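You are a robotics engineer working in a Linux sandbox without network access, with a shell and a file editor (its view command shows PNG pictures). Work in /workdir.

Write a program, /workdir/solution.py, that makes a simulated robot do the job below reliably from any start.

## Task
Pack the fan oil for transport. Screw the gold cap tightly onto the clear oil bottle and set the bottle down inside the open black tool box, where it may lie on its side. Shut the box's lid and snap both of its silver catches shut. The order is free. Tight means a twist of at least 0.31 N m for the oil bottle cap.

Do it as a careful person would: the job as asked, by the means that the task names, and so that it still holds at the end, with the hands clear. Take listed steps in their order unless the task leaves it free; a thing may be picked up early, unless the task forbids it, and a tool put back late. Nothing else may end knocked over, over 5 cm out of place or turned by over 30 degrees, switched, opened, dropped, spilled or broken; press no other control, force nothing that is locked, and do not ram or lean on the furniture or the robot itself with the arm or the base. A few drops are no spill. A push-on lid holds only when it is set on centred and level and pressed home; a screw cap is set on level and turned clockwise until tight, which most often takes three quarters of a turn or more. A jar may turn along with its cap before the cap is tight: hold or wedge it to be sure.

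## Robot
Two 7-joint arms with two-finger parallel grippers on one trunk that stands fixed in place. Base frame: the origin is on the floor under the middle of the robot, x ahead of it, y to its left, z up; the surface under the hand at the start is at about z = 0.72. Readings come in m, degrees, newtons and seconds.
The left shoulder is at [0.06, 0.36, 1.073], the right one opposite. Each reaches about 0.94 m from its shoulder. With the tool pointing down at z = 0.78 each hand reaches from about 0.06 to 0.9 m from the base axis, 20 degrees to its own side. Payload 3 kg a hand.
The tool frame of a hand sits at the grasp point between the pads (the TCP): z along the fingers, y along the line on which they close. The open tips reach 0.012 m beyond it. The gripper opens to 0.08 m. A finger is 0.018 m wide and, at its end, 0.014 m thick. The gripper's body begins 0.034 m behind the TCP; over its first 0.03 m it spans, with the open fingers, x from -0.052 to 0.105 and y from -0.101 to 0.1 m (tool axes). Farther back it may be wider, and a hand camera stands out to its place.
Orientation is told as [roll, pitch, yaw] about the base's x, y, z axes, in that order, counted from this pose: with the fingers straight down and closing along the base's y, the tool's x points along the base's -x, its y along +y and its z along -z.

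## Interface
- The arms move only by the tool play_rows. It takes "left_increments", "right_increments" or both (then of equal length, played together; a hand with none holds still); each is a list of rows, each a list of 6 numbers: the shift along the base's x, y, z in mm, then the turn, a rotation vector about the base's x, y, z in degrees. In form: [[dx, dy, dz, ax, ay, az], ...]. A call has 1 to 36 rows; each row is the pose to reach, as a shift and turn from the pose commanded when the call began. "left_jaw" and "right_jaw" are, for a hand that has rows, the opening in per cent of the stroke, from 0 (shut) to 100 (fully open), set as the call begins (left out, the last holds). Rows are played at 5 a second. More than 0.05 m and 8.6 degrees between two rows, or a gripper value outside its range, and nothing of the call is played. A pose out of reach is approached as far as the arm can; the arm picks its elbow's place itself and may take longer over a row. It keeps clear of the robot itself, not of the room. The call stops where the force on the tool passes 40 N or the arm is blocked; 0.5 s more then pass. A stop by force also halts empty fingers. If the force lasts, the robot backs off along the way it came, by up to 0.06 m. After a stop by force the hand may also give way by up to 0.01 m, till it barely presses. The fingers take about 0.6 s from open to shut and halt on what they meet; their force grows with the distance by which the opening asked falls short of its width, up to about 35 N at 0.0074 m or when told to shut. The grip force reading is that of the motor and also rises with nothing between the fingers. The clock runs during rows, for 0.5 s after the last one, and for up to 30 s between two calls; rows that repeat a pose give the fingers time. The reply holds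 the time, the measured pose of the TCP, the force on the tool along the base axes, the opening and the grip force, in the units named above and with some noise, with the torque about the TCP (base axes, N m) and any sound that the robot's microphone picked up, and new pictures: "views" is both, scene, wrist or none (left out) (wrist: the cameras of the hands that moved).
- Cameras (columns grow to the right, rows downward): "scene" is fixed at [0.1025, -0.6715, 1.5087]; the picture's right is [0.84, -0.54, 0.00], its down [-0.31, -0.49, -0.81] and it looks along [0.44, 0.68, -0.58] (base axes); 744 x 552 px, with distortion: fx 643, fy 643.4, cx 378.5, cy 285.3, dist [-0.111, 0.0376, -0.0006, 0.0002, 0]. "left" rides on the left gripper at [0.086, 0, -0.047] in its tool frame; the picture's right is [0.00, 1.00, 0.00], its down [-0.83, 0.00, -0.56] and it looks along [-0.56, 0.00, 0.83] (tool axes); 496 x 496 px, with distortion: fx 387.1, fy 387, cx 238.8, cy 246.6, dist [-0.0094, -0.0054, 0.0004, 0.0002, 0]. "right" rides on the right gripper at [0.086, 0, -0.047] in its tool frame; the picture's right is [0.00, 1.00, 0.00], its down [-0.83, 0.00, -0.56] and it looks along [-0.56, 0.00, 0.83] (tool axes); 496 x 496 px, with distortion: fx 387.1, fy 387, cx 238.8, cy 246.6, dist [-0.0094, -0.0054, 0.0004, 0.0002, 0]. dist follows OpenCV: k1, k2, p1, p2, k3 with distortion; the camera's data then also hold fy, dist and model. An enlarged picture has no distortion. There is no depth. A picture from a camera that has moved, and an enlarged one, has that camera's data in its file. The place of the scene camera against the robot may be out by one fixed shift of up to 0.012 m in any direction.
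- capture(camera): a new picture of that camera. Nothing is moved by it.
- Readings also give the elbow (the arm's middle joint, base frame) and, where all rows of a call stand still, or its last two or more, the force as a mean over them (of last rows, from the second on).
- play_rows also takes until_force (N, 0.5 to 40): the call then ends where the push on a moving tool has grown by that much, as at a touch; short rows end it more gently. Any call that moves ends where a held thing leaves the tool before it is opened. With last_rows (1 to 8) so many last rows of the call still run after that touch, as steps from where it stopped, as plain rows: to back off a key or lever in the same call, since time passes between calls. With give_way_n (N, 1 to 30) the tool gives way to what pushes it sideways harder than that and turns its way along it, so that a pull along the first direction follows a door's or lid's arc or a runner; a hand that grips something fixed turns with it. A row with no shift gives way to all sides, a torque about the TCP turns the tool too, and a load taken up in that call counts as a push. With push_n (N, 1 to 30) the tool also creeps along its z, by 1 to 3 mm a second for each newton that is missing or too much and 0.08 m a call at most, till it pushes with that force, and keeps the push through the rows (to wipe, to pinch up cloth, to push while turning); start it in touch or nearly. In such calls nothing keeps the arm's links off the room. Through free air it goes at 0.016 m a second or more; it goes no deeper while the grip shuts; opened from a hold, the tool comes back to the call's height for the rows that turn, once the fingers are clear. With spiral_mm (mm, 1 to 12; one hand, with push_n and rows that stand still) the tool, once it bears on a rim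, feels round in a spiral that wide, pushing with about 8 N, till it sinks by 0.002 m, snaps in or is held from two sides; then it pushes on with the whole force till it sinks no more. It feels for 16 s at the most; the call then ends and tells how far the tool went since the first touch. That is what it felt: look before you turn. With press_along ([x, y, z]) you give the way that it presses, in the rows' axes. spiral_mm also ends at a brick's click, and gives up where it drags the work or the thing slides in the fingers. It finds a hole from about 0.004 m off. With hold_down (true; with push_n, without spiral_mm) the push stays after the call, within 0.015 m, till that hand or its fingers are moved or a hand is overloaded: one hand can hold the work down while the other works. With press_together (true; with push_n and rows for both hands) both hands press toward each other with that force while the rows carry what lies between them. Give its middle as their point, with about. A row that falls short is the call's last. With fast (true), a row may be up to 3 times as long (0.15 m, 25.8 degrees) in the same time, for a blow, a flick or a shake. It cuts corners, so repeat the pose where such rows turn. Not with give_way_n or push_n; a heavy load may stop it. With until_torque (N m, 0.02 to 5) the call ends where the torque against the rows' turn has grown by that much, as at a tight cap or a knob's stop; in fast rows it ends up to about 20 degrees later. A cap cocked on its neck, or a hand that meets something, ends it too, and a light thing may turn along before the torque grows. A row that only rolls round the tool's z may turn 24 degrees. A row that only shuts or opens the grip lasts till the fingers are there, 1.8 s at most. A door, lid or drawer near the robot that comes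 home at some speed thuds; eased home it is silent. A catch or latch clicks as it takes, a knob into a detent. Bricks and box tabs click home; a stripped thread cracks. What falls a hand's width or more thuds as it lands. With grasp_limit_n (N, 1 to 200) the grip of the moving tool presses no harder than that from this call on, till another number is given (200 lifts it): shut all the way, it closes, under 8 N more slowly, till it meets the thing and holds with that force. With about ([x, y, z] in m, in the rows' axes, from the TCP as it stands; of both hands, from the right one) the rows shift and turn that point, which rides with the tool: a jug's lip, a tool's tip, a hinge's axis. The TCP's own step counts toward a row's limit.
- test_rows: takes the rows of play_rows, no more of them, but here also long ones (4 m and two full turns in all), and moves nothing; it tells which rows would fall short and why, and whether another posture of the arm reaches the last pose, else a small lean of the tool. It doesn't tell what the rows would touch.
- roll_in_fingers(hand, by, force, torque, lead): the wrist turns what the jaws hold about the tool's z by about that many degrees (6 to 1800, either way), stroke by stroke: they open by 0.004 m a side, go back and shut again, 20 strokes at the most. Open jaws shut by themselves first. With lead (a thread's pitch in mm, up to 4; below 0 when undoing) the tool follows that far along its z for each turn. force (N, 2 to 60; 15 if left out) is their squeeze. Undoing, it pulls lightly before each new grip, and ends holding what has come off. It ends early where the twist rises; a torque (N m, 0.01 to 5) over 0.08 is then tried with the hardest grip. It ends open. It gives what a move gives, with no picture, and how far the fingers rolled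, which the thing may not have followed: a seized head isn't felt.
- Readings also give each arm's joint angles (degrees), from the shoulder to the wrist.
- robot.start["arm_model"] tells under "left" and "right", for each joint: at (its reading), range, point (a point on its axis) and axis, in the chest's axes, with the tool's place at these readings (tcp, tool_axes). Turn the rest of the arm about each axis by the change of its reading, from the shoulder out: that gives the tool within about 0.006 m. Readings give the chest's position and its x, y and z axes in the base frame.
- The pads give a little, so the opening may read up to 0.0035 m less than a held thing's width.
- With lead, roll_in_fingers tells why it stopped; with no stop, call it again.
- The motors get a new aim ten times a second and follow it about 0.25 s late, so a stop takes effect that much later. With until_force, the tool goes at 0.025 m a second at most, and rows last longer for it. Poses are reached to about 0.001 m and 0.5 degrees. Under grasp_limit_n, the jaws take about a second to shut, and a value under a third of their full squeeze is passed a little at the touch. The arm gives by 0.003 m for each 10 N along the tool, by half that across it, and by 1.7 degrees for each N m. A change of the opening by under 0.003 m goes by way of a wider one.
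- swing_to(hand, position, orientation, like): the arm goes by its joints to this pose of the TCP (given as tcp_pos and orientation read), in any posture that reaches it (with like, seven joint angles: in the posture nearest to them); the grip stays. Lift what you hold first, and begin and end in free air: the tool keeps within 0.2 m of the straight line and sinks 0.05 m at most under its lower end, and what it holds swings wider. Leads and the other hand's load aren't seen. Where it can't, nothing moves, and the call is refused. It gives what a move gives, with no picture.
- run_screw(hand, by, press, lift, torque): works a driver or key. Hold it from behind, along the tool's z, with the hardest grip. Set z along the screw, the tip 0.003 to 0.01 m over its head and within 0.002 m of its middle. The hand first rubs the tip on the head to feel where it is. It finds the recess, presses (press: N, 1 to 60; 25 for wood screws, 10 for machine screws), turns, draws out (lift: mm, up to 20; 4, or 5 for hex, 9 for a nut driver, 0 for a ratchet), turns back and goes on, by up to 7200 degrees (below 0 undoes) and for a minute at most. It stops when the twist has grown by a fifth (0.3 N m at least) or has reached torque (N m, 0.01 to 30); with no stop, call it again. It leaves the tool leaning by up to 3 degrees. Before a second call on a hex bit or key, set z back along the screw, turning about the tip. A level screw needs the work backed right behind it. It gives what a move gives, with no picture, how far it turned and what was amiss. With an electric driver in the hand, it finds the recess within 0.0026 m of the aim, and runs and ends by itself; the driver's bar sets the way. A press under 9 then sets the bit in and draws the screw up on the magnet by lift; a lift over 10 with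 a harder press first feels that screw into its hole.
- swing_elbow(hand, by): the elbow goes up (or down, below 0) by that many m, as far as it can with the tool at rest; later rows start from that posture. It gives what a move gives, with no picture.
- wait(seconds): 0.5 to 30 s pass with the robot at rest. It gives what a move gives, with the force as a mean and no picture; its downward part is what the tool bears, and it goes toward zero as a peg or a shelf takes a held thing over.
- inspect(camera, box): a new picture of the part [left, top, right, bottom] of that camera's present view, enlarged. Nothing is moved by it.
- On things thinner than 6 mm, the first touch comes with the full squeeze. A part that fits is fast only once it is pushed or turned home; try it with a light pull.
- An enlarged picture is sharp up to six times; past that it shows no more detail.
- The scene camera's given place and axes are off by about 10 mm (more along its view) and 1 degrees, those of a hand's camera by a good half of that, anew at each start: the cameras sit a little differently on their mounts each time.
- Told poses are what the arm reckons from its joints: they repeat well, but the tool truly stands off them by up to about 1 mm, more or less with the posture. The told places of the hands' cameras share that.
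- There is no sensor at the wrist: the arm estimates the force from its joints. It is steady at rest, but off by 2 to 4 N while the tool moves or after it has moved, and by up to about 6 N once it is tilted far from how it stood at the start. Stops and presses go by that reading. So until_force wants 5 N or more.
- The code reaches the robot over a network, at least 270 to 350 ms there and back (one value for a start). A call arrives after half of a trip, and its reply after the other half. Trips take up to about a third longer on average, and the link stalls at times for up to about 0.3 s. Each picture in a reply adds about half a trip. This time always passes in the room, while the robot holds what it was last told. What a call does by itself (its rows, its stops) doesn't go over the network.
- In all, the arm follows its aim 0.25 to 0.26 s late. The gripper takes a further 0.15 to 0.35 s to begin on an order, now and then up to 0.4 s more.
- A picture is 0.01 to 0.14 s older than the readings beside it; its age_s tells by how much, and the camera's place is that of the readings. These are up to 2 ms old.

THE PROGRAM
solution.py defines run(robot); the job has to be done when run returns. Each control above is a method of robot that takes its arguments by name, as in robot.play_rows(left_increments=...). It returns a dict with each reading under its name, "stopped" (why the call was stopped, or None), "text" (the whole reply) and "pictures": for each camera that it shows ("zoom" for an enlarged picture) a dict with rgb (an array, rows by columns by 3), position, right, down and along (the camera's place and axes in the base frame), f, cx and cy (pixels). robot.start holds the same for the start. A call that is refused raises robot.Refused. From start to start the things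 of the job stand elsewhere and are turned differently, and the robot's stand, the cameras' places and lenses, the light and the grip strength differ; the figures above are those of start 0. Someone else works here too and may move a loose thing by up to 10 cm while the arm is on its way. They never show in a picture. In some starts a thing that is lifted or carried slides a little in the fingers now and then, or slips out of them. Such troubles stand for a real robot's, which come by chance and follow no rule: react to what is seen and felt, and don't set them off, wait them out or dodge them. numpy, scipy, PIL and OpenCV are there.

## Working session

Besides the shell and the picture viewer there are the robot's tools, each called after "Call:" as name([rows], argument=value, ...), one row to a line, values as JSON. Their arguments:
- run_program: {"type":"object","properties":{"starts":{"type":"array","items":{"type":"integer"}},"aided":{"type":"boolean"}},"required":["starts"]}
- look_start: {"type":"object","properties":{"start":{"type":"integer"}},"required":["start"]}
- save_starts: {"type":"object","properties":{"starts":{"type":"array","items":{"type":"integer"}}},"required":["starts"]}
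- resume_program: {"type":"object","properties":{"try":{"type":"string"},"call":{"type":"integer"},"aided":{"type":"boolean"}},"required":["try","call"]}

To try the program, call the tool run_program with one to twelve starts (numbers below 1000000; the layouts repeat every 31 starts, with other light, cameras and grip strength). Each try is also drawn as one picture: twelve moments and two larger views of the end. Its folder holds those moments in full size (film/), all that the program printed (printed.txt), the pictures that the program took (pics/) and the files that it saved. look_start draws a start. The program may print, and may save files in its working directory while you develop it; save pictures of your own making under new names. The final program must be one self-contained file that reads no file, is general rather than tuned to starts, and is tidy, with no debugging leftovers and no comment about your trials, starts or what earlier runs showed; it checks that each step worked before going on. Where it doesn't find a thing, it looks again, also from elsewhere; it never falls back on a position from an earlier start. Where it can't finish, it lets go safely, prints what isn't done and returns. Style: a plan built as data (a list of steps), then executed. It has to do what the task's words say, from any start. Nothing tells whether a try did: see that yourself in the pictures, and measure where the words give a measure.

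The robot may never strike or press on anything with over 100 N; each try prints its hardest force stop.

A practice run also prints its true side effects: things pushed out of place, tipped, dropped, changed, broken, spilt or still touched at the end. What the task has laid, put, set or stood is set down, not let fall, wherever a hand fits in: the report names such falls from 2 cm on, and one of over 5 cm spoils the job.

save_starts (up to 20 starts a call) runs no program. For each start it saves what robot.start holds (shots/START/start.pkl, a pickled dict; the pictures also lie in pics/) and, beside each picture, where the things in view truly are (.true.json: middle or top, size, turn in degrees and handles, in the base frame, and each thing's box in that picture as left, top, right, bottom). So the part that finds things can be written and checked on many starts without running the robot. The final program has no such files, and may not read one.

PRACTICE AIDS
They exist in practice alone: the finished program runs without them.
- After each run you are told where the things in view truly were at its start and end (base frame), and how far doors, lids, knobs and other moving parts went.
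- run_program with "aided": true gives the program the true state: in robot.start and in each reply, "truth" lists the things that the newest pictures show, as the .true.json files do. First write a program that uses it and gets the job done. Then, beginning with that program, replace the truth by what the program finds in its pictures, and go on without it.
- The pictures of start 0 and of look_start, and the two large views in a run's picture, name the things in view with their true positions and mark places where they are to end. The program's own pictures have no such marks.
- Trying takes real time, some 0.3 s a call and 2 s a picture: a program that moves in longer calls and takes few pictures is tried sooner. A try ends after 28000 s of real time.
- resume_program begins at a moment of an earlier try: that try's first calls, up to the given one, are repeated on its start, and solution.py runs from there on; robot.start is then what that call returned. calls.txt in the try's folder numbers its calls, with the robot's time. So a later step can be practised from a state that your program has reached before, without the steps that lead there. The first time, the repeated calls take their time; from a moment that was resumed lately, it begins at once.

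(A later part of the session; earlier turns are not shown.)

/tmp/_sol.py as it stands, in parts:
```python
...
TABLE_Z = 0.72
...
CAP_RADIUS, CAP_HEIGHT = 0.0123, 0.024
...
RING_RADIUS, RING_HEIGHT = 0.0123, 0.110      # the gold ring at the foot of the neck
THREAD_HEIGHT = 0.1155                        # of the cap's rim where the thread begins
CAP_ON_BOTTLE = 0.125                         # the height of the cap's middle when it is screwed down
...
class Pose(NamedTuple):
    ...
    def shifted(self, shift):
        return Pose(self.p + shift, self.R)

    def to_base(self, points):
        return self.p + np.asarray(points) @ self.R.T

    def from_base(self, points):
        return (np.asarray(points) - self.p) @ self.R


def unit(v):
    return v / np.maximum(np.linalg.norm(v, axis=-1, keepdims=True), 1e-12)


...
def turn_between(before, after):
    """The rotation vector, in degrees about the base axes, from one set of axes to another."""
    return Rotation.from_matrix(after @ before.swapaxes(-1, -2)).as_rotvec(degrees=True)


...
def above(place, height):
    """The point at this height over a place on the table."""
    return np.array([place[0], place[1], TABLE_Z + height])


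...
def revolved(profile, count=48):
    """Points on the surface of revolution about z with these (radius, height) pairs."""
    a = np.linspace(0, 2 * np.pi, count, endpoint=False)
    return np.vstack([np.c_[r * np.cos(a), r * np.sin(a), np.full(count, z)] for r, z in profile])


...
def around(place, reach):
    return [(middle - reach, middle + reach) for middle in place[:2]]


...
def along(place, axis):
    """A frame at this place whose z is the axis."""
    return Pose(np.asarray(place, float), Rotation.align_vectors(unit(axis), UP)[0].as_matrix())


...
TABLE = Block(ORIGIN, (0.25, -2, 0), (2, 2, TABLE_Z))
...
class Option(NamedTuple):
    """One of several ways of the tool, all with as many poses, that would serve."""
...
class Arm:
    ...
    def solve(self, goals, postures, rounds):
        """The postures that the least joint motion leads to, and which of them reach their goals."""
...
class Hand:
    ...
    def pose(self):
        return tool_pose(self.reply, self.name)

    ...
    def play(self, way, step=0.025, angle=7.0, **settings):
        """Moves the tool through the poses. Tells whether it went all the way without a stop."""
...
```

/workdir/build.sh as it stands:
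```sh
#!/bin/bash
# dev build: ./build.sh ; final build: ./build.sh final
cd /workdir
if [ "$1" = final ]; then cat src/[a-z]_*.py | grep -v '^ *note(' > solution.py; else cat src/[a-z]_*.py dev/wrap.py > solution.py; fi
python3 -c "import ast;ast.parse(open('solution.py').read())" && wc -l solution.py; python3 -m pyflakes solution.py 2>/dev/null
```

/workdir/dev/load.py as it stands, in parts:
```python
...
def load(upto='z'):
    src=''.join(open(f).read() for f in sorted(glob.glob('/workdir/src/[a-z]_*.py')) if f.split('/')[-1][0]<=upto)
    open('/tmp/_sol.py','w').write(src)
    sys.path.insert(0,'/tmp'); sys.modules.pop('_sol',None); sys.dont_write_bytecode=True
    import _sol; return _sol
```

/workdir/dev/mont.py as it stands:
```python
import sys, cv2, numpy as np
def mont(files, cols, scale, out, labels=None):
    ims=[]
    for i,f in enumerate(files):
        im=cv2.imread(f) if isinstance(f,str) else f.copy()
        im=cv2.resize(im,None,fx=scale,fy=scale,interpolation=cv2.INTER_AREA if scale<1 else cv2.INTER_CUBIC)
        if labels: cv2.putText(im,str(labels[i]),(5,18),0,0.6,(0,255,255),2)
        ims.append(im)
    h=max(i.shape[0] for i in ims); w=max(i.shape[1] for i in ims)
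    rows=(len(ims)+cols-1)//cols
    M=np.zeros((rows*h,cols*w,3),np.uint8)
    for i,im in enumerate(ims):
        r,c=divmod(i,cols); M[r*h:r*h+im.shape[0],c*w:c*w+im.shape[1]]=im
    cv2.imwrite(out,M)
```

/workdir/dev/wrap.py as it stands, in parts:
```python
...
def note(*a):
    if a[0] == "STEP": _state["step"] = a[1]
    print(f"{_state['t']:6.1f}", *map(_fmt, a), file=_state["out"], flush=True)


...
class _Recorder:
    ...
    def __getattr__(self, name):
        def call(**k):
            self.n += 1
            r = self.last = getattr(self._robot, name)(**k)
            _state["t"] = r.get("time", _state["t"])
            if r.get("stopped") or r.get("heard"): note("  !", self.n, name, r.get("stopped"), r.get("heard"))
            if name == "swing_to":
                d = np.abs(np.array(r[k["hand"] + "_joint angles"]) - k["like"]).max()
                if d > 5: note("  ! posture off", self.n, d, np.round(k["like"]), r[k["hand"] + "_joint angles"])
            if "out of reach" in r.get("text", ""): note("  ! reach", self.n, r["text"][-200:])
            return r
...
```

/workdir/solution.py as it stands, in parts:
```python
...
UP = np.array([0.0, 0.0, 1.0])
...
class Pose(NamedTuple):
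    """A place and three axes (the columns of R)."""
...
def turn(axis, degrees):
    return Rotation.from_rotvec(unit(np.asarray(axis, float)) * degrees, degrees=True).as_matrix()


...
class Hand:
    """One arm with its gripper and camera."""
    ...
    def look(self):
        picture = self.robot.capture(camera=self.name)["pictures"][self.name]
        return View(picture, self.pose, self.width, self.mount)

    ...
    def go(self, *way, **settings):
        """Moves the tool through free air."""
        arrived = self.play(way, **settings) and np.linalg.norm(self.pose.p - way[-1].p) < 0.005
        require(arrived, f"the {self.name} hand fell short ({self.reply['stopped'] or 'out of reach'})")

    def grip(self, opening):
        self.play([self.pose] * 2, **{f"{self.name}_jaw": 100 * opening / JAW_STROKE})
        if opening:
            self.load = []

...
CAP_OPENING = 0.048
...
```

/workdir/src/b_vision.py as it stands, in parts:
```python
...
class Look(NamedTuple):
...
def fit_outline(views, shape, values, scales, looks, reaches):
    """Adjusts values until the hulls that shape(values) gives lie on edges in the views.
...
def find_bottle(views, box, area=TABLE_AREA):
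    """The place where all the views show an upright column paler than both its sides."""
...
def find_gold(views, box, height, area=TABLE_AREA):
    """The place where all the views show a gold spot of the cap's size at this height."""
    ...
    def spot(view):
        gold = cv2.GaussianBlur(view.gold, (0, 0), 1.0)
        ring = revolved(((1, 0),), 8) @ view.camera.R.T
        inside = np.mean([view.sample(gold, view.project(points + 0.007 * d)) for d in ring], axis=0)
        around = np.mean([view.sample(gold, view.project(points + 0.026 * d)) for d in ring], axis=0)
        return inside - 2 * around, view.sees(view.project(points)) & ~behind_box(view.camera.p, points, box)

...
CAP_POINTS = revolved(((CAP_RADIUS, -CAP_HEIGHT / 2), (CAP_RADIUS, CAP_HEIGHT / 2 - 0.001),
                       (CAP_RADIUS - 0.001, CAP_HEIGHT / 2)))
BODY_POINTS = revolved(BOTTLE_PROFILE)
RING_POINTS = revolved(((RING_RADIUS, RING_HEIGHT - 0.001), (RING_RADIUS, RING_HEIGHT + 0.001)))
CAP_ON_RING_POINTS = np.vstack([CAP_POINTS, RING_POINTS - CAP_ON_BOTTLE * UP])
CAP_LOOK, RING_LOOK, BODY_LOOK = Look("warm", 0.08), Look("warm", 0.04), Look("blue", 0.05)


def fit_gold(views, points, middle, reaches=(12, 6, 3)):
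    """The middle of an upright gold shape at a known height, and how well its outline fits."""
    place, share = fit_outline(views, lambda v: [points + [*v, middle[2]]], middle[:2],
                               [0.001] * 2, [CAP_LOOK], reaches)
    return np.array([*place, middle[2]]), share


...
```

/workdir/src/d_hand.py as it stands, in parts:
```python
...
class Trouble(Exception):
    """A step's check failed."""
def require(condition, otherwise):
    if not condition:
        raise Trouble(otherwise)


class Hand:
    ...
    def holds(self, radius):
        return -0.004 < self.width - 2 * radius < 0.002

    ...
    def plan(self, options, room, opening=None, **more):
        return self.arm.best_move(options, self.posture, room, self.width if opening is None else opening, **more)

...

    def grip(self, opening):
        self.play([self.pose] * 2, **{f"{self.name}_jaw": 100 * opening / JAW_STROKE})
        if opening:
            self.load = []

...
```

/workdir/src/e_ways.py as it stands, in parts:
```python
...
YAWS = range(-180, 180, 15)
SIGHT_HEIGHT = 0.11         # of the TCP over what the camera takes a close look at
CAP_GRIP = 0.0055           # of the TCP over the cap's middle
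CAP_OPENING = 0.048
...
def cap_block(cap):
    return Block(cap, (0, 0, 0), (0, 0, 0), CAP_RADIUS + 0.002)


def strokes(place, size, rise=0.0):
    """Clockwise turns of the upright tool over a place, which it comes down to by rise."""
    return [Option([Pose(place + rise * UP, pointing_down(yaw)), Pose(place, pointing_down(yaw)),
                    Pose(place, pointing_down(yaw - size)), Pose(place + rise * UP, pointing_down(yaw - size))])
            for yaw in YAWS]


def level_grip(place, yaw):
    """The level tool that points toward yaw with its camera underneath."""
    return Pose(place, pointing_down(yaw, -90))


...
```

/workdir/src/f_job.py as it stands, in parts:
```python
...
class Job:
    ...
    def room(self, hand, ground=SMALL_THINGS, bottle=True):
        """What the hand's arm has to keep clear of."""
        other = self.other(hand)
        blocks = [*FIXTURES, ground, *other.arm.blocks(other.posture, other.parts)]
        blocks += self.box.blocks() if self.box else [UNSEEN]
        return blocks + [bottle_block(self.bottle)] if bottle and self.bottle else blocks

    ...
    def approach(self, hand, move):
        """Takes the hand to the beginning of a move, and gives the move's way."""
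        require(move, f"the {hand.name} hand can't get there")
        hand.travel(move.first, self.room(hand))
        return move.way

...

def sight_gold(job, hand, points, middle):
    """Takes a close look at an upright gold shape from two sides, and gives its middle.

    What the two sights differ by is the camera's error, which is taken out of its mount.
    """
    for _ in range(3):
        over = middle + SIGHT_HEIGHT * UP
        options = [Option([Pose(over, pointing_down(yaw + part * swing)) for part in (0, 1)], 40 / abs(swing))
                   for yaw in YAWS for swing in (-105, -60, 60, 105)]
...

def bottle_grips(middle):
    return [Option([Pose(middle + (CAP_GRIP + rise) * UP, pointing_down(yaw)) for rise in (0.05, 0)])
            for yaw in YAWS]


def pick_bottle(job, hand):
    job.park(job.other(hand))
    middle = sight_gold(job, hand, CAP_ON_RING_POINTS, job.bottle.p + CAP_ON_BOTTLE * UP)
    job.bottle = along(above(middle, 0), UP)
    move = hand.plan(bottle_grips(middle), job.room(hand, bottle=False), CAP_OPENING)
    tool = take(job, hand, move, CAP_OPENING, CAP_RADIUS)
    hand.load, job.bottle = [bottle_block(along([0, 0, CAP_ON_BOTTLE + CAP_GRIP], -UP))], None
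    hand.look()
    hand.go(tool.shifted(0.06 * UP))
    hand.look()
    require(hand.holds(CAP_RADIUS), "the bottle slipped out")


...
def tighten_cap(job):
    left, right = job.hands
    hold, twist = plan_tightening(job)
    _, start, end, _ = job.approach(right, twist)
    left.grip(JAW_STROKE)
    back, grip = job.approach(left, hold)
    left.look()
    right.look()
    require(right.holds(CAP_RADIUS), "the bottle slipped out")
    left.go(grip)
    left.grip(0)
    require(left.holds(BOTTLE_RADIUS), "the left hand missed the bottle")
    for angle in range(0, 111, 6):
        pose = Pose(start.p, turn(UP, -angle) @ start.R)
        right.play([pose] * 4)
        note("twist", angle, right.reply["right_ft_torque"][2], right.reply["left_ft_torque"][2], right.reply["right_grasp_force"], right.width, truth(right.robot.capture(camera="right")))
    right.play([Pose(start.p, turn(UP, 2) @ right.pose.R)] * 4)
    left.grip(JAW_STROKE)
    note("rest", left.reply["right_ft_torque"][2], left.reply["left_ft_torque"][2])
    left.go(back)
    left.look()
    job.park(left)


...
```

View /workdir/dev/m1.png

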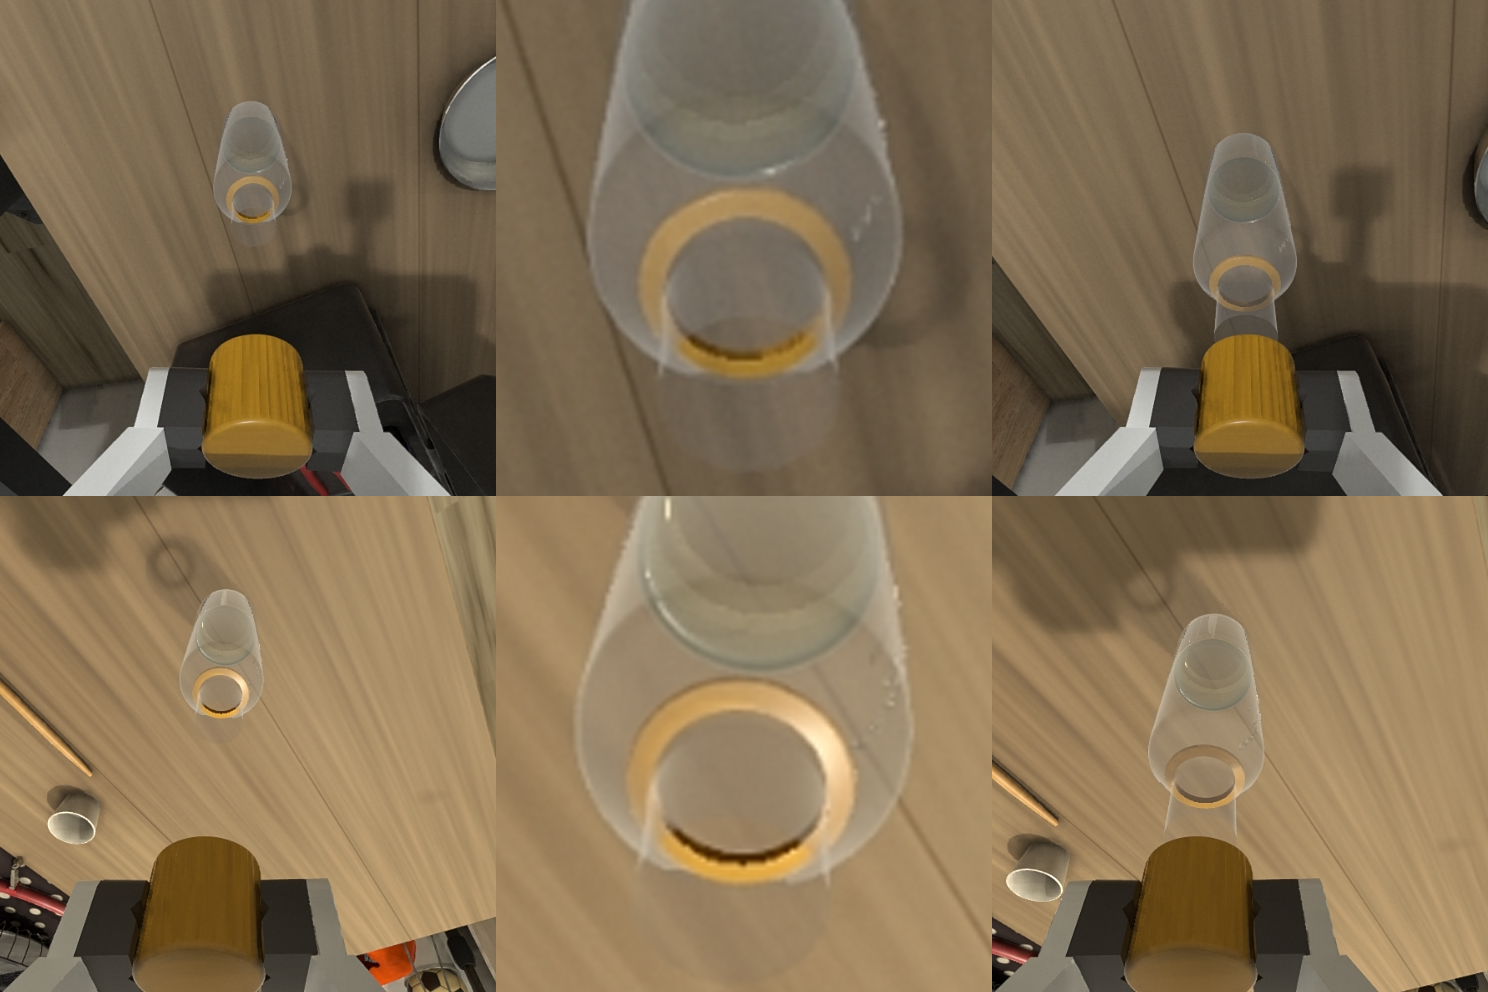

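```bash
cd /workdir/dev && python3 -c "
from mont import mont
import glob
f=sorted(glob.glob('../runs/010_start0/film/*.png'))[8:]
mont(f,2,0.9,'m1.png',[x.split('/')[-1] for x in f])"; grep -A14 Traceback ../runs/010_start0/out.txt | tail -8
```

```text
    ~~~~~~~~~~~^^^^^
  File "solution.py", line 1120, in screw_cap_down
    require(hand.holds(CAP_RADIUS), "the cap isn't on the bottle")
    ~~~~~~~^^^^^^^^^^^^^^^^^^^^^^^^^^^^^^^^^^^^^^^^^^^^^^^^^^^^^^^
  File "solution.py", line 782, in require
    raise Trouble(otherwise)
<run_path>.Trouble: the cap isn't on the bottle
 123.9 END cpu 16.94
```

View /workdir/dev/m1.png

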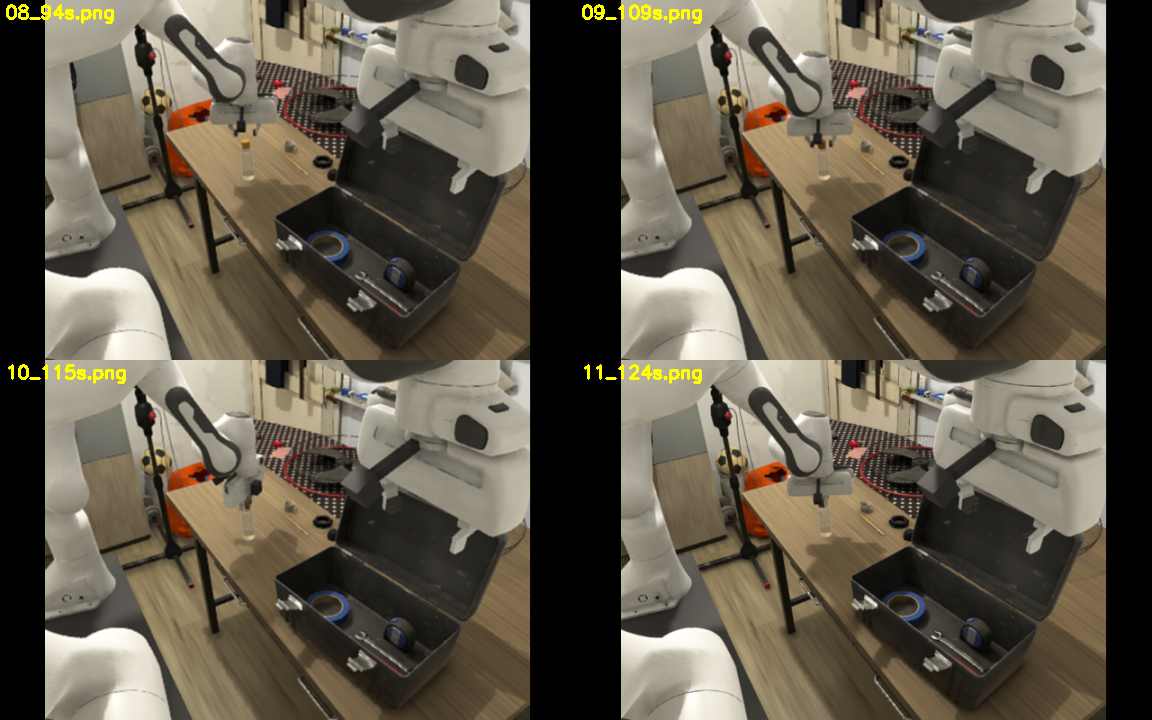

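```bash
cd /workdir && cat > dev/exp.sh <<'E'
#!/bin/bash
# exp.sh FILE : dev build whose run() is taken from FILE
cd /workdir; cat src/[a-z]_*.py $1 dev/wrap.py > solution.py
E
chmod +x dev/exp.sh; cat > dev/e5.py <<'E'

def run(robot):
    h=Hand(robot,'left'); end=h.pose
    h.look(); h.grip(CAP_OPENING); note(h.reply['text'][-200:].replace('\n',' '))
    for i in range(3): h.look()
    for a in (30,60,90,115):
        h.go(Pose(np.array([0.565,0.371,0.853]),turn(UP,a)@end.R)); h.look()
    h.grip(0); h.look()
E
dev/exp.sh dev/e5.py
```

```text
(no output)
```

Call:
resume_program(try="010_start0", call=63, aided=true)

```text
start 0: the program ran to its end; ended at 130 s after 15 calls; force stops 0; side effects: oil bottle/cap is still touched; picture: runs/011_start0/film.png
truly, at the start (base frame, m): oil bottle middle [0.566, 0.371, 0.786], turned -131.0 degrees; tool box top [0.593, -0.162, 0.724], turned -82.0 degrees; tool box lid middle [0.766, -0.136, 0.938], turned to 105.0 degrees (shut 0.0, open 105.0); right tool box catch middle [0.483, -0.292, 0.828], turned to 60.1 degrees (shut 0.0, open 100.0); left tool box catch middle [0.45, -0.07, 0.828], turned to 60.1 degrees (shut 0.0, open 100.0)
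truly, at the end (base frame, m): oil bottle middle [0.567, 0.372, 0.787], turned -162.0 degrees; tool box top [0.593, -0.162, 0.724], turned -82.0 degrees; tool box lid middle [0.766, -0.136, 0.938], turned to 105.0 degrees (shut 0.0, open 105.0); right tool box catch middle [0.483, -0.292, 0.828], turned to 60.1 degrees (shut 0.0, open 100.0); left tool box catch middle [0.45, -0.07, 0.828], turned to 60.1 degrees (shut 0.0, open 100.0); oil bottle cap middle [0.567, 0.373, 0.845], turned 41.0 degrees; grease brush middle [0.734, 0.35, 0.724], turned -90.0 degrees; small oil cup middle [0.77, 0.45, 0.734], turned -90.0 degrees; left table drawer middle [0.612, 0.257, 0.611], slid to 0.0 (shut 0.0, open 0.3); guard nut middle [0.82, 0.31, 0.728], turned -90.0 degrees; spinner nut middle [0.8, 0.22, 0.733], turned -90.0 degrees; steel parts dish middle [0.78, 0.12, 0.733], turned -90.0 degrees; rim ring clip middle [0.894, 0.484, 0.727], turned to 80.0 degrees (shut 0.0, open 80.0); masking tape middle [0.577, -0.053, 0.736], turned 98.0 degrees
truly, parts that move: tool box lid turns from 0 (shut) to 105 (open) degrees: 105 at the start, 105 to 105 on the way, 105 at the end; right tool box catch turns from 0 (shut) to 100 (open) degrees: 60.1 at the start, 60.1 to 60.1 on the way, 60.1 at the end; left tool box catch turns from 0 (shut) to 100 (open) degrees: 60.1 at the start, 60.1 to 60.1 on the way, 60.1 at the end; left table drawer slides from 0 (shut) to 300 (open) mm: 0 at the start, 0 to 0 on the way, 0 at the end; rim ring clip turns from 0 (shut) to 80 (open) degrees: 80 at the start, 80 to 80 on the way, 80 at the end
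```

```bash
cd /workdir && cut -c1-150 runs/011_start0/out.txt
```

```text
   0.0   look 0 call 1 l [0.5654 0.3714 0.8486] 0.0238 bottle[0.566, 0.371, 0.787]y-162.0t0 le cap[0.566, 0.371, 0.845]y40.0t0 tlid=105.0  rtch=60.1  
 117.8 elbow: [-0.0469, -0.3441, 1.3809] left joints allow a turn about the tool's z of: [190.0, -220.0] chest position: [-0.0002, 0.0, 1.0729] chest 
 117.8   look 1 call 3 l [0.5654 0.3713 0.8487] 0.0479 bottle[0.568, 0.372, 0.786]y-162.0t0 le cap[0.568, 0.372, 0.845]y41.0t0 tlid=105.0  rtch=60.1  
 117.8   look 2 call 4 l [0.5654 0.3713 0.8487] 0.0479 bottle[0.568, 0.372, 0.786]y-162.0t0 le cap[0.568, 0.372, 0.845]y41.0t0 tlid=105.0  rtch=60.1  
 117.8   look 3 call 5 l [0.5654 0.3713 0.8487] 0.0479 bottle[0.568, 0.372, 0.786]y-162.0t0 le cap[0.568, 0.372, 0.845]y41.0t0 tlid=105.0  rtch=60.1  
 121.0   look 4 call 7 l [0.5647 0.3707 0.8497] 0.0479 bottle[0.568, 0.372, 0.786]y-162.0t0 le cap[0.568, 0.372, 0.845]y41.0t0 tlid=105.0  rtch=60.1  
 123.2   look 5 call 9 l [0.5653 0.3716 0.8532] 0.0479 bottle[0.568, 0.372, 0.786]y-162.0t0 le cap[0.568, 0.372, 0.845]y41.0t0 tlid=105.0  rtch=60.1  
 125.5   look 6 call 11 l [0.5648 0.3709 0.8534] 0.0479 bottle[0.568, 0.372, 0.786]y-162.0t0 le cap[0.568, 0.372, 0.845]y41.0t0 tlid=105.0  rtch=60.1 
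 127.5   look 7 call 13 l [0.565  0.371  0.8525] 0.0479 bottle[0.568, 0.372, 0.786]y-162.0t0 le cap[0.568, 0.372, 0.845]y41.0t0 tlid=105.0  rtch=60.1 
 129.5   look 8 call 15 l [0.565  0.3709 0.8525] 0.0238 bottle[0.567, 0.372, 0.787]y-162.0t1 le cap[0.567, 0.373, 0.845]y41.0t1 tlid=105.0  rtch=60.1 
 129.5 END cpu 0.8498
```

```bash
cd /workdir && cat > dev/e5.py <<'E'

def run(robot):
    h=Hand(robot,'left'); note(h.posture, h.reply['left_ft_force'])
    h.look(); h.look(); h.grip(0); h.look()
E
dev/exp.sh dev/e5.py
```

```text
(no output)
```

Call:
resume_program(try="010_start0", call=66, aided=true)

```text
start 0: the program ran to its end; ended at 122 s after 0 calls; force stops 0; side effects: none; picture: runs/012_start0/film.png
truly, at the start (base frame, m): oil bottle middle [0.566, 0.371, 0.786], turned -131.0 degrees; tool box top [0.593, -0.162, 0.724], turned -82.0 degrees; tool box lid middle [0.766, -0.136, 0.938], turned to 105.0 degrees (shut 0.0, open 105.0); right tool box catch middle [0.483, -0.292, 0.828], turned to 60.1 degrees (shut 0.0, open 100.0); left tool box catch middle [0.45, -0.07, 0.828], turned to 60.1 degrees (shut 0.0, open 100.0)
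truly, at the end (base frame, m): oil bottle middle [0.579, 0.381, 0.786], turned -111.0 degrees; tool box top [0.593, -0.162, 0.724], turned -82.0 degrees; tool box lid middle [0.766, -0.136, 0.938], turned to 105.0 degrees (shut 0.0, open 105.0); right tool box catch middle [0.483, -0.292, 0.828], turned to 60.1 degrees (shut 0.0, open 100.0); left tool box catch middle [0.45, -0.07, 0.828], turned to 60.1 degrees (shut 0.0, open 100.0); oil bottle cap middle [0.579, 0.381, 0.845], turned 91.0 degrees; grease brush middle [0.734, 0.35, 0.724], turned -90.0 degrees; small oil cup middle [0.77, 0.45, 0.734], turned -90.0 degrees; left table drawer middle [0.612, 0.257, 0.611], slid to 0.0 (shut 0.0, open 0.3); guard nut middle [0.82, 0.31, 0.728], turned -90.0 degrees; spinner nut middle [0.8, 0.22, 0.733], turned -90.0 degrees; steel parts dish middle [0.78, 0.12, 0.733], turned -90.0 degrees; rim ring clip middle [0.894, 0.484, 0.727], turned to 80.0 degrees (shut 0.0, open 80.0); masking tape middle [0.577, -0.053, 0.736], turned 98.0 degrees
truly, parts that move: tool box lid turns from 0 (shut) to 105 (open) degrees: 105 at the start, 105 to 105 on the way, 105 at the end; right tool box catch turns from 0 (shut) to 100 (open) degrees: 60.1 at the start, 60.1 to 60.1 on the way, 60.1 at the end; left tool box catch turns from 0 (shut) to 100 (open) degrees: 60.1 at the start, 60.1 to 60.1 on the way, 60.1 at the end; left table drawer slides from 0 (shut) to 300 (open) mm: 0 at the start, 0 to 0 on the way, 0 at the end; rim ring clip turns from 0 (shut) to 80 (open) degrees: 80 at the start, 80 to 80 on the way, 80 at the end
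FAILED in  ValueError('The truth value of an array with more than one element is ambiguous. Use a.any() or a.all()')
```

```bash
cd /workdir && cut -c1-150 runs/012_start0/out.txt
```

```text
Traceback (most recent call last):
  File "solution.py", line 1393, in run
    _run(_Recorder(robot))
    ~~~~^^^^^^^^^^^^^^^^^^
  File "solution.py", line 1330, in run
    h=Hand(robot,'left'); note(h.posture, h.reply['left_ft_force'])
                          ~~~~^^^^^^^^^^^^^^^^^^^^^^^^^^^^^^^^^^^^^
  File "solution.py", line 1348, in note
    if a[0] == "STEP": _state["step"] = a[1]
       ^^^^^^^^^^^^^^
ValueError: The truth value of an array with more than one element is ambiguous. Use a.any() or a.all()
   0.0 END cpu 0.5847
```

```bash
cd /workdir && sed -i 's/if a\[0\] == "STEP"/if str(a[0]) == "STEP"/' dev/wrap.py && cat > dev/e5.py <<'E'

def run(robot):
    h=Hand(robot,'left'); note(h.posture, h.reply['left_ft_force']); end=h.pose
    h.go(Pose(np.array([0.565,0.371,0.853]),turn(UP,115)@end.R), left_jaw=100); h.look(); note(h.posture)
    for k in (-1,1):
        p=h.pose
        h.play([Pose(p.p,turn(UP,k*115)@p.R)], until_torque=0.02); note(h.pose.p-p.p, turn_between(p.R,h.pose.R))
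E
dev/exp.sh dev/e5.py
```

```text
(no output)
```

Call:
resume_program(try="010_start0", call=65, aided=true)

```text
start 0: the program ran to its end; ended at 129 s after 4 calls; force stops 0; side effects: none; picture: runs/013_start0/film.png
truly, at the start (base frame, m): oil bottle middle [0.566, 0.371, 0.786], turned -131.0 degrees; tool box top [0.593, -0.162, 0.724], turned -82.0 degrees; tool box lid middle [0.766, -0.136, 0.938], turned to 105.0 degrees (shut 0.0, open 105.0); right tool box catch middle [0.483, -0.292, 0.828], turned to 60.1 degrees (shut 0.0, open 100.0); left tool box catch middle [0.45, -0.07, 0.828], turned to 60.1 degrees (shut 0.0, open 100.0)
truly, at the end (base frame, m): oil bottle middle [0.574, 0.374, 0.786], turned -155.0 degrees; tool box top [0.593, -0.162, 0.724], turned -82.0 degrees; tool box lid middle [0.766, -0.136, 0.938], turned to 105.0 degrees (shut 0.0, open 105.0); right tool box catch middle [0.483, -0.292, 0.828], turned to 60.1 degrees (shut 0.0, open 100.0); left tool box catch middle [0.45, -0.07, 0.828], turned to 60.1 degrees (shut 0.0, open 100.0); oil bottle cap middle [0.574, 0.374, 0.845], turned 48.0 degrees; grease brush middle [0.734, 0.35, 0.724], turned -90.0 degrees; small oil cup middle [0.77, 0.45, 0.734], turned -90.0 degrees; left table drawer middle [0.612, 0.257, 0.611], slid to 0.0 (shut 0.0, open 0.3); guard nut middle [0.82, 0.31, 0.728], turned -90.0 degrees; spinner nut middle [0.8, 0.22, 0.733], turned -90.0 degrees; steel parts dish middle [0.78, 0.12, 0.733], turned -90.0 degrees; rim ring clip middle [0.894, 0.484, 0.727], turned to 80.0 degrees (shut 0.0, open 80.0); masking tape middle [0.577, -0.053, 0.736], turned 98.0 degrees
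truly, parts that move: tool box lid turns from 0 (shut) to 105 (open) degrees: 105 at the start, 105 to 105 on the way, 105 at the end; right tool box catch turns from 0 (shut) to 100 (open) degrees: 60.1 at the start, 60.1 to 60.1 on the way, 60.1 at the end; left tool box catch turns from 0 (shut) to 100 (open) degrees: 60.1 at the start, 60.1 to 60.1 on the way, 60.1 at the end; left table drawer slides from 0 (shut) to 300 (open) mm: 0 at the start, 0 to 0 on the way, 0 at the end; rim ring clip turns from 0 (shut) to 80 (open) degrees: 80 at the start, 80 to 80 on the way, 80 at the end
```

```bash
cd /workdir && cut -c1-150 runs/013_start0/out.txt
```

```text
   0.0 [-16.1  16.   13.9 136.3  -7.8  28.3 -50.8] [-0.3,3,0.8]
 122.0   look 0 call 2 l [0.5641 0.371  0.8499] 0.0798 bottle[0.574, 0.374, 0.786]y-155.0t0 le cap[0.574, 0.374, 0.845]y48.0t0 tlid=105.0  rtch=60.1  
 122.0 [  3.8  15.3  -4.7 136.6   2.5  28.4  57. ]
 123.6   ! 3 play_rows stopped in row 2 (left hand): the torque grew by the amount asked; the commanded pose is now the measured one None
 123.6 [0.0004 0.0006 0.0001] [-0.  -0.  -2.9]
 128.4   ! reach 4 ght_elbow: [-0.0471, -0.344, 1.3812]
left joints allow a turn about the tool's z of: [320.0, 0.0]
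chest position: [-0.0002, 0.0, 1.0729]
chest axes: [[1.0, 0.0, 0.0], [0.0, 1.0, 0.0], [0.0, 0.0, 1.0]]
 128.4 [ 0.     -0.001   0.0005] [ -0.0457   0.1085 111.5   ]
 128.4 END cpu 0.6127
```

```bash
cd /workdir && cat > dev/e5.py <<'E'

def run(robot):
    h=Hand(robot,'left')
    def cap():
        r=robot.capture(camera='left')
        return np.array([t['centre'] for t in r['truth'] if t['name']=='oil bottle cap'][0])
    def centre():
        c=cap()
        for i in range(2): h.go(Pose(np.array([c[0],c[1],0.852]),h.pose.R),step=0.003)
        return cap()
    def rows(name,rs,**k):
        c=centre(); q=h.posture; p=h.pose.p
        h.reply=robot.play_rows(left_increments=np.array(rs,float).tolist(),**k)
        note(name,'moved',(cap()-c)*1000,'dq',(h.posture-q).round(),'dp',(h.pose.p-p)*1000)
    centre(); h.grip(0.032)
    def lin(n,a,dz=0): return [[0,0,dz*t,*(-h.pose.R[:,2]*a*t)] for t in np.arange(1,n+1)/n]
    def ease(n,a): return [[0,0,0,*(-h.pose.R[:,2]*a*(1-np.cos(np.pi*t))/2)] for t in np.arange(1,n+1)/n]
    rows('slow+',lin(36,115)); rows('slow-',lin(36,-115))
    rows('ease+',ease(24,115)); rows('ease-',ease(24,-115))
    rows('updown',[[0,0,z,0,0,0] for z in (25,50,50,25,0)])
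    rows('fast+',lin(17,115)); rows('fast-',lin(17,-115))
    rows('fastshift+',lin(17,115,3)); rows('fastshift-',lin(17,-115,3))
E
dev/exp.sh dev/e5.py
```

```text
(no output)
```

Call:
resume_program(try="010_start0", call=65, aided=true)

```text
start 0: the program ran to its end; ended at 198 s after 59 calls; force stops 0; side effects: none; picture: runs/014_start0/film.png
truly, at the start (base frame, m): oil bottle middle [0.566, 0.371, 0.786], turned -131.0 degrees; tool box top [0.593, -0.162, 0.724], turned -82.0 degrees; tool box lid middle [0.766, -0.136, 0.938], turned to 105.0 degrees (shut 0.0, open 105.0); right tool box catch middle [0.483, -0.292, 0.828], turned to 60.1 degrees (shut 0.0, open 100.0); left tool box catch middle [0.45, -0.07, 0.828], turned to 60.1 degrees (shut 0.0, open 100.0)
truly, at the end (base frame, m): oil bottle middle [0.573, 0.376, 0.786], turned -162.0 degrees; tool box top [0.593, -0.162, 0.724], turned -82.0 degrees; tool box lid middle [0.766, -0.136, 0.938], turned to 105.0 degrees (shut 0.0, open 105.0); right tool box catch middle [0.483, -0.292, 0.828], turned to 60.1 degrees (shut 0.0, open 100.0); left tool box catch middle [0.45, -0.07, 0.828], turned to 60.1 degrees (shut 0.0, open 100.0); oil bottle cap middle [0.573, 0.376, 0.845], turned 40.0 degrees; grease brush middle [0.734, 0.35, 0.724], turned -90.0 degrees; small oil cup middle [0.77, 0.45, 0.734], turned -90.0 degrees; left table drawer middle [0.612, 0.257, 0.611], slid to 0.0 (shut 0.0, open 0.3); guard nut middle [0.82, 0.31, 0.728], turned -90.0 degrees; spinner nut middle [0.8, 0.22, 0.733], turned -90.0 degrees; steel parts dish middle [0.78, 0.12, 0.733], turned -90.0 degrees; rim ring clip middle [0.894, 0.484, 0.727], turned to 80.0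 degrees (shut 0.0, open 80.0); masking tape middle [0.577, -0.053, 0.736], turned 98.0 degrees
truly, parts that move: tool box lid turns from 0 (shut) to 105 (open) degrees: 105 at the start, 105 to 105 on the way, 105 at the end; right tool box catch turns from 0 (shut) to 100 (open) degrees: 60.1 at the start, 60.1 to 60.1 on the way, 60.1 at the end; left tool box catch turns from 0 (shut) to 100 (open) degrees: 60.1 at the start, 60.1 to 60.1 on the way, 60.1 at the end; left table drawer slides from 0 (shut) to 300 (open) mm: 0 at the start, 0 to 0 on the way, 0 at the end; rim ring clip turns from 0 (shut) to 80 (open) degrees: 80 at the start, 80 to 80 on the way, 80 at the end
```

```bash
cd /workdir && cut -c1-150 runs/014_start0/out.txt
```

```text
 133.5 slow+ moved [0. 0. 0.] dq [ 19.  -0. -18.   0.  10.  -0. 108.] dp [-0.2  0.4 -0.6]
 144.8 slow- moved [0. 0. 0.] dq [ -18.    0.   18.   -0.  -10.    0. -108.] dp [ 0.2 -0.2  0.4]
 153.6 ease+ moved [0. 0. 0.] dq [ 20.  -0. -18.   0.  10.  -0. 108.] dp [-0.3 -0.1  0.7]
 162.5 ease- moved [0. 0. 0.] dq [ -18.    0.   18.    0.  -11.   -0. -107.] dp [ 0.4  0.  -0.3]
 167.5 updown moved [0. 0. 0.] dq [0. 0. 0. 0. 0. 0. 0.] dp [-0.1 -0.3  0.6]
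 175.0 fast+ moved [0. 0. 0.] dq [ 20.  -0. -18.   0.  10.  -0. 108.] dp [-0.2 -0.7  0. ]
 182.4 fast- moved [0. 0. 0.] dq [ -21.    0.   20.   -0.  -12.    1. -106.] dp [ 0.8 -0.2  0.9]
 189.9 fastshift+ moved [0. 0. 0.] dq [ 20.  -1. -19.   0.  10.   0. 108.] dp [0.7 0.2 2.8]
 197.3 fastshift- moved [0. 0. 0.] dq [ -19.    0.   18.   -0.  -10.    1. -109.] dp [ 0.3 -0.3  3. ]
 197.3 END cpu 1.001
```

```bash
cd /workdir && ls runs/014_start0/pics | head -12 | tr '\n' ' '; head -80 runs/014_start0/calls.txt | tail -17 | tr '\n' ';'; cd dev; python3 -c "
from mont import mont
import glob,json,cv2
f=sorted(glob.glob('../runs/014_start0/pics/*left.png'))
f=[x for x in f if int(x.split('/')[-1][:3])>0][-29:][:6]
for x in f: print(x,json.load(open(x[:-3]+'json'))['position'])
mont([cv2.imread(x)[120:] for x in f],3,0.9,'m1.png',[x.split('/')[-1] for x in f])"
```

```text
085_left.json 085_left.png 088_left.json 088_left.png 090_left.json 090_left.png 094_left.json 094_left.png 097_left.json 097_left.png 098_left.json 098_left.png 64 115.7 s capture;65 117.8 s play_rows;66 118.1 s capture;67 119.8 s play_rows;68 120.8 s play_rows;69 121.1 s capture;70 122.7 s play_rows;71 122.9 s capture;72 124.1 s play_rows;73 125.1 s play_rows;74 125.3 s capture;75 133.5 s play_rows;76 133.8 s capture;77 134.2 s capture;78 135.3 s play_rows;79 136.3 s play_rows;80 136.6 s capture;../runs/014_start0/pics/085_left.png [0.5163, 0.4427, 0.8959]
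../runs/014_start0/pics/088_left.png [0.5259, 0.4478, 0.8986]
../runs/014_start0/pics/090_left.png [0.5259, 0.4478, 0.8986]
../runs/014_start0/pics/094_left.png [0.5235, 0.4474, 0.8994]
../runs/014_start0/pics/097_left.png [0.5297, 0.3034, 0.8993]
../runs/014_start0/pics/098_left.png [0.5297, 0.3034, 0.8994]
```

View /workdir/dev/m1.png

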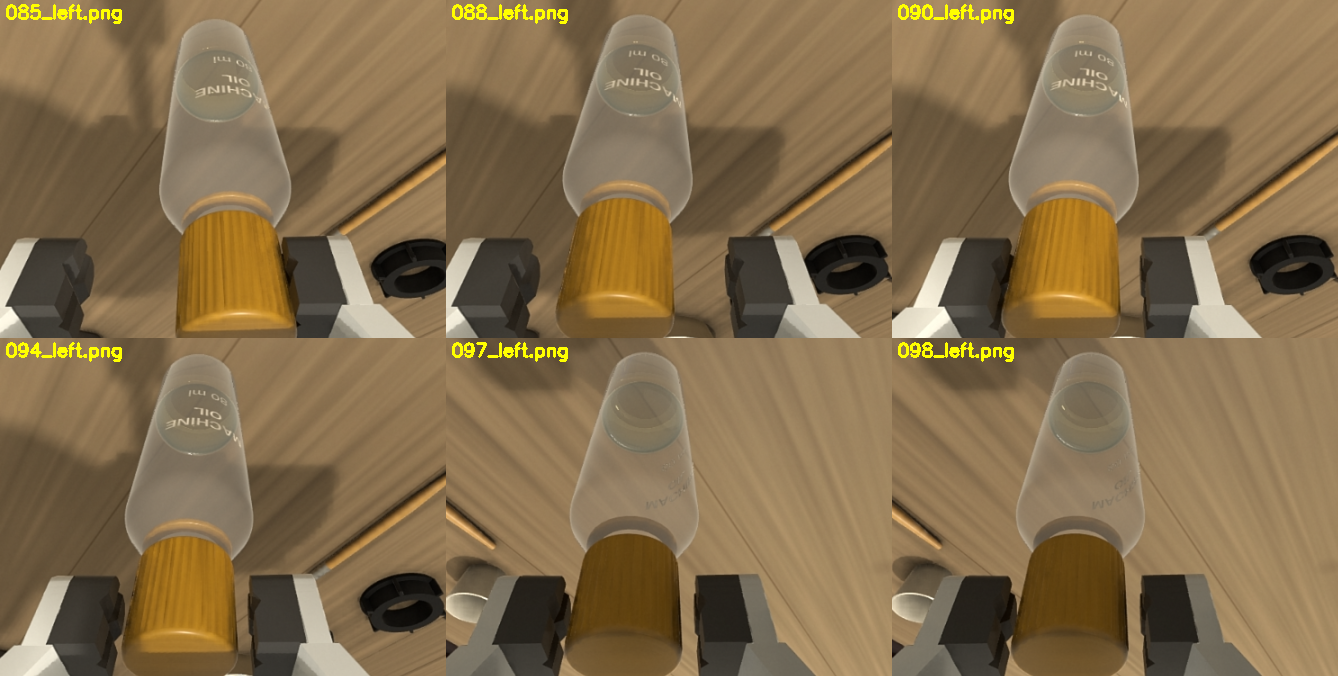

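```bash
cd /workdir && python3 - <<'E'
s=open('src/b_vision.py').read()
s=s.replace("CAP_ON_RING_POINTS = np.vstack([CAP_POINTS, RING_POINTS - CAP_ON_BOTTLE * UP])\n","")
a=s.index('def fit_gold'); 
s=s[:a]+'''def spot_cap(view, box, middle):
    """The middle of an upright cap near this point and at its height, or None."""
    middle, gold = find_gold([view], box, middle[2] - TABLE_Z, around(middle, 0.1))
    place, share = fit_outline([view], lambda v: [CAP_POINTS + [*v, middle[2]]], middle[:2],
                               [0.001] * 2, [CAP_LOOK], (16, 8, 4, 3))
    note("spot cap", place, gold, share)
    return np.array([*place, middle[2]]) if gold > 0.3 and share > 0.4 else None


def spot_ring(view, box, middle):
    """The middle of the open bottle's ring near this point, or None."""
    foot, pale = find_bottle([view], box, around(middle, 0.06))
    place, share = fit_outline([view], lambda v: [BODY_POINTS + above(v, 0), RING_POINTS + above(v, 0)],
                               foot[:2], [0.001] * 2, [BODY_LOOK, RING_LOOK], (30, 16, 8, 4, 3))
    note("spot ring", foot, place, pale, share)
    return above(place, RING_HEIGHT) if pale > 0.4 and share > 0.35 else None


def fit_held_cap(view, cap):
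    """The pose, in the tool's frame, of a cap that may have slid and tipped between the pads."""
    def moved(values):
        return Pose(cap.p + values[:3], turn([0, 1, 0], values[3]) @ cap.R)

    values, share = fit_outline([view], lambda v: [(view.tool @ moved(v)).to_base(CAP_POINTS)], np.zeros(4),
                                [0.001] * 3 + [1], [CAP_LOOK], (30, 16, 8, 4, 3))
    note("held cap", values, share)
    return moved(values), share


'''
open('src/b_vision.py','w').write(s)

s=open('src/d_hand.py').read()
s=s.replace('''    def grip(self''','''    def settle(self, pose):
        """Moves the tool to a pose as exactly as it will go."""
        for _ in range(4):
            self.go(pose)
            if np.linalg.norm((self.pose.p - pose.p)[:2]) < 0.0003:
                break

    def grip(self''')
open('src/d_hand.py','w').write(s)

s=open('src/e_ways.py').read()
a=s.index('def strokes'); b=s.index('def level_grip')
s=s[:a]+'''def strokes(place, size, rise=0.0):
    """Clockwise turns of the upright tool at a place, which it comes down to and leaves by rise."""
    return [Option([Pose(place + height * UP, pointing_down(yaw - part * size))
                    for height, part in ((rise, 0), (0, 0), (0, 0.5), (0, 1), (rise, 1))], 60 / size)
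            for yaw in YAWS]


'''+s[b:]
s=s.replace("SIGHT_HEIGHT = 0.11         # of the TCP over what the camera takes a close look at\n","")
open('src/e_ways.py','w').write(s)

s=open('src/f_job.py').read()
a=s.index('def sight_gold'); b=s.index('def bottle_grips')
s=s[:a]+'''def sight(job, hand, spot, middle, heights):
    """Takes a close look at a thing from two sides, and gives its middle.

    The camera's error turns with the tool, so the two sights together are free of it.
    """
    for _ in range(3):
        options = [Option([Pose(middle + height * UP, pointing_down(yaw + part * swing)) for part in (0, 1)],
                          60 / abs(swing) + 10 * height)
                   for yaw in YAWS for swing in (-130, -70, 70, 130) for height in heights]
        sights = []
        for pose in job.approach(hand, hand.plan(options, job.room(hand))):
            hand.go(pose)
            view = hand.look()
            middle = spot(view, job.box, middle)
            require(middle is not None, "it is no longer there")
            if np.linalg.norm((middle - pose.p)[:2]) > 0.012:
                break
            sights.append((middle, view.tool.R))
        else:
            (first, first_axes), (middle, axes) = sights
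            error = np.linalg.solve((first_axes - axes)[:2, :2], (first - middle)[:2])
            note("bias", error, middle - axes[:, :2] @ error)
            if np.linalg.norm(error) < 0.007:
                return middle - axes[:, :2] @ error
    raise Trouble("the sights don't agree")


def take(job, hand, move, opening, radius):
    """Goes down the first leg of a move's way and shuts the fingers on a thing of this radius."""
    hand.grip(opening)
    over, grip, *_ = job.approach(hand, move)
    hand.go(grip.shifted(0.025 * unit(over.p - grip.p)))
    if hand.play([grip], step=0.005, until_force=8):
        hand.settle(grip)
        hand.grip(0)
    note("take", hand.pose.p - grip.p, hand.width)
    if not hand.holds(radius):
        hand.grip(opening)
        hand.go(over)
        raise Trouble("the fingers missed")
    return hand.pose


def pick_cap(job):
    hand = job.left
    hand.grip(CAP_OPENING)
    middle = sight(job, hand, spot_cap, job.cap.p, (0.07, 0.11, 0.15))
    grips = [(Pose(middle + CAP_GRIP * UP, pointing_down(yaw, lean)), lean)
             for yaw in YAWS for lean in (-20, -10, 0, 12, 24, 34)]
    options = [Option([grip.shifted(0.06 * UP), grip], abs(lean) / 40) for grip, lean in grips]
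    tool = take(job, hand, hand.plan(options, job.room(hand, TABLE), CAP_OPENING), CAP_OPENING, CAP_RADIUS)
    held = along(tool.from_base(middle) * [1, 0, 1], UP @ tool.R)
    hand.load, job.cap = [cap_block(held)], None
    fit_held_cap(hand.look(), held)
    hand.go(tool.shifted(0.07 * UP))
    require(hand.holds(CAP_RADIUS), "the cap slipped out")


def set_cap_on(job):
    hand = job.left
    ring = sight(job, hand, spot_ring, above(job.bottle.p, RING_HEIGHT), (0.07,))
    job.bottle = along(above(ring, 0), UP)
    require(hand.holds(CAP_RADIUS), "the cap slipped out")
    held = hand.load[0].frame
    lean = np.degrees(np.arctan2(held.R[0, 2], -held.R[2, 2]))
    seats = [Pose(above(ring, THREAD_HEIGHT + CAP_HEIGHT / 2) - R @ held.p, R)
             for R in (pointing_down(yaw, lean) for yaw in YAWS)]
    options = [Option([seat.shifted(0.045 * UP), seat]) for seat in seats]
    over, seat = job.approach(hand, hand.plan(options, job.room(hand, bottle=False), CAP_OPENING))
    fit_held_cap(hand.look(), held)
    for aside in (np.zeros(3), *revolved(((0.001, 0),), 6), *revolved(((0.002, 0),), 10)):
        hand.play([hand.pose._replace(p=np.r_[hand.pose.p[:2], seat.p[2] + 0.023])])
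        hand.settle(seat.shifted(aside + 0.023 * UP))
        hand.play([hand.pose.shifted(-0.031 * UP)], step=0.003, until_force=6)
        note("seat", aside, hand.pose.p - seat.p, hand.reply["left_ft_force"])
        if hand.pose.p[2] - seat.p[2] < 0.008:
            break
    require(abs(hand.pose.p[2] - seat.p[2]) < 0.005, "the cap didn't go over the neck")
    hand.grip(CAP_OPENING)
    hand.go(hand.pose.shifted(0.05 * UP))


def screw_cap_down(job):
    hand, turned = job.left, 0
    while turned < 270:
        middle = sight(job, hand, spot_cap, job.bottle.p + CAP_ON_BOTTLE * UP, (0.07,))
        job.bottle = along(above(middle, 0), UP)
        options = [option for size in (280, 140, 95, 60) for option in strokes(middle + 0.008 * UP, size, 0.04)]
        move = hand.plan(options, job.room(hand, bottle=False), CAP_OPENING)
        take(job, hand, move, CAP_OPENING, CAP_RADIUS)
        half = turn_between(move.way[1].R, move.way[2].R)[2]
        for _ in range(2):
            hand.play([hand.pose._replace(R=turn(UP, half) @ hand.pose.R)], push_n=8)
            note("stroke", half, hand.pose.p - move.way[1].p, hand.reply["left_ft_force"], hand.reply["left_ft_torque"])
        hand.play([hand.pose.shifted(0.0025 * UP)])
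        hand.look()
        hand.grip(CAP_OPENING)
        hand.look()
        hand.go(hand.pose.shifted(0.05 * UP))
        turned -= 2 * half


'''+s[b:]
s=s.replace("sight_gold(job, hand, CAP_ON_RING_POINTS, job.bottle.p + CAP_ON_BOTTLE * UP)","sight(job, hand, spot_cap, job.bottle.p + CAP_ON_BOTTLE * UP, (0.07,))")
s=s.replace("_, start, end, _ = job.approach(right, twist)","start, *_ = job.approach(right, twist)")
open('src/f_job.py','w').write(s)
s=open('dev/wrap.py').read()
s=s.replace('note("  !", self.n, name, r.get("stopped"), r.get("heard"))','note("  !", self.n, str(r.get("stopped"))[11:75], r.get("heard") or "")').replace('r["text"][-200:])','k.get("hand", ""))')
open('dev/wrap.py','w').write(s)
E
./build.sh
```

```text
1407 solution.py
```

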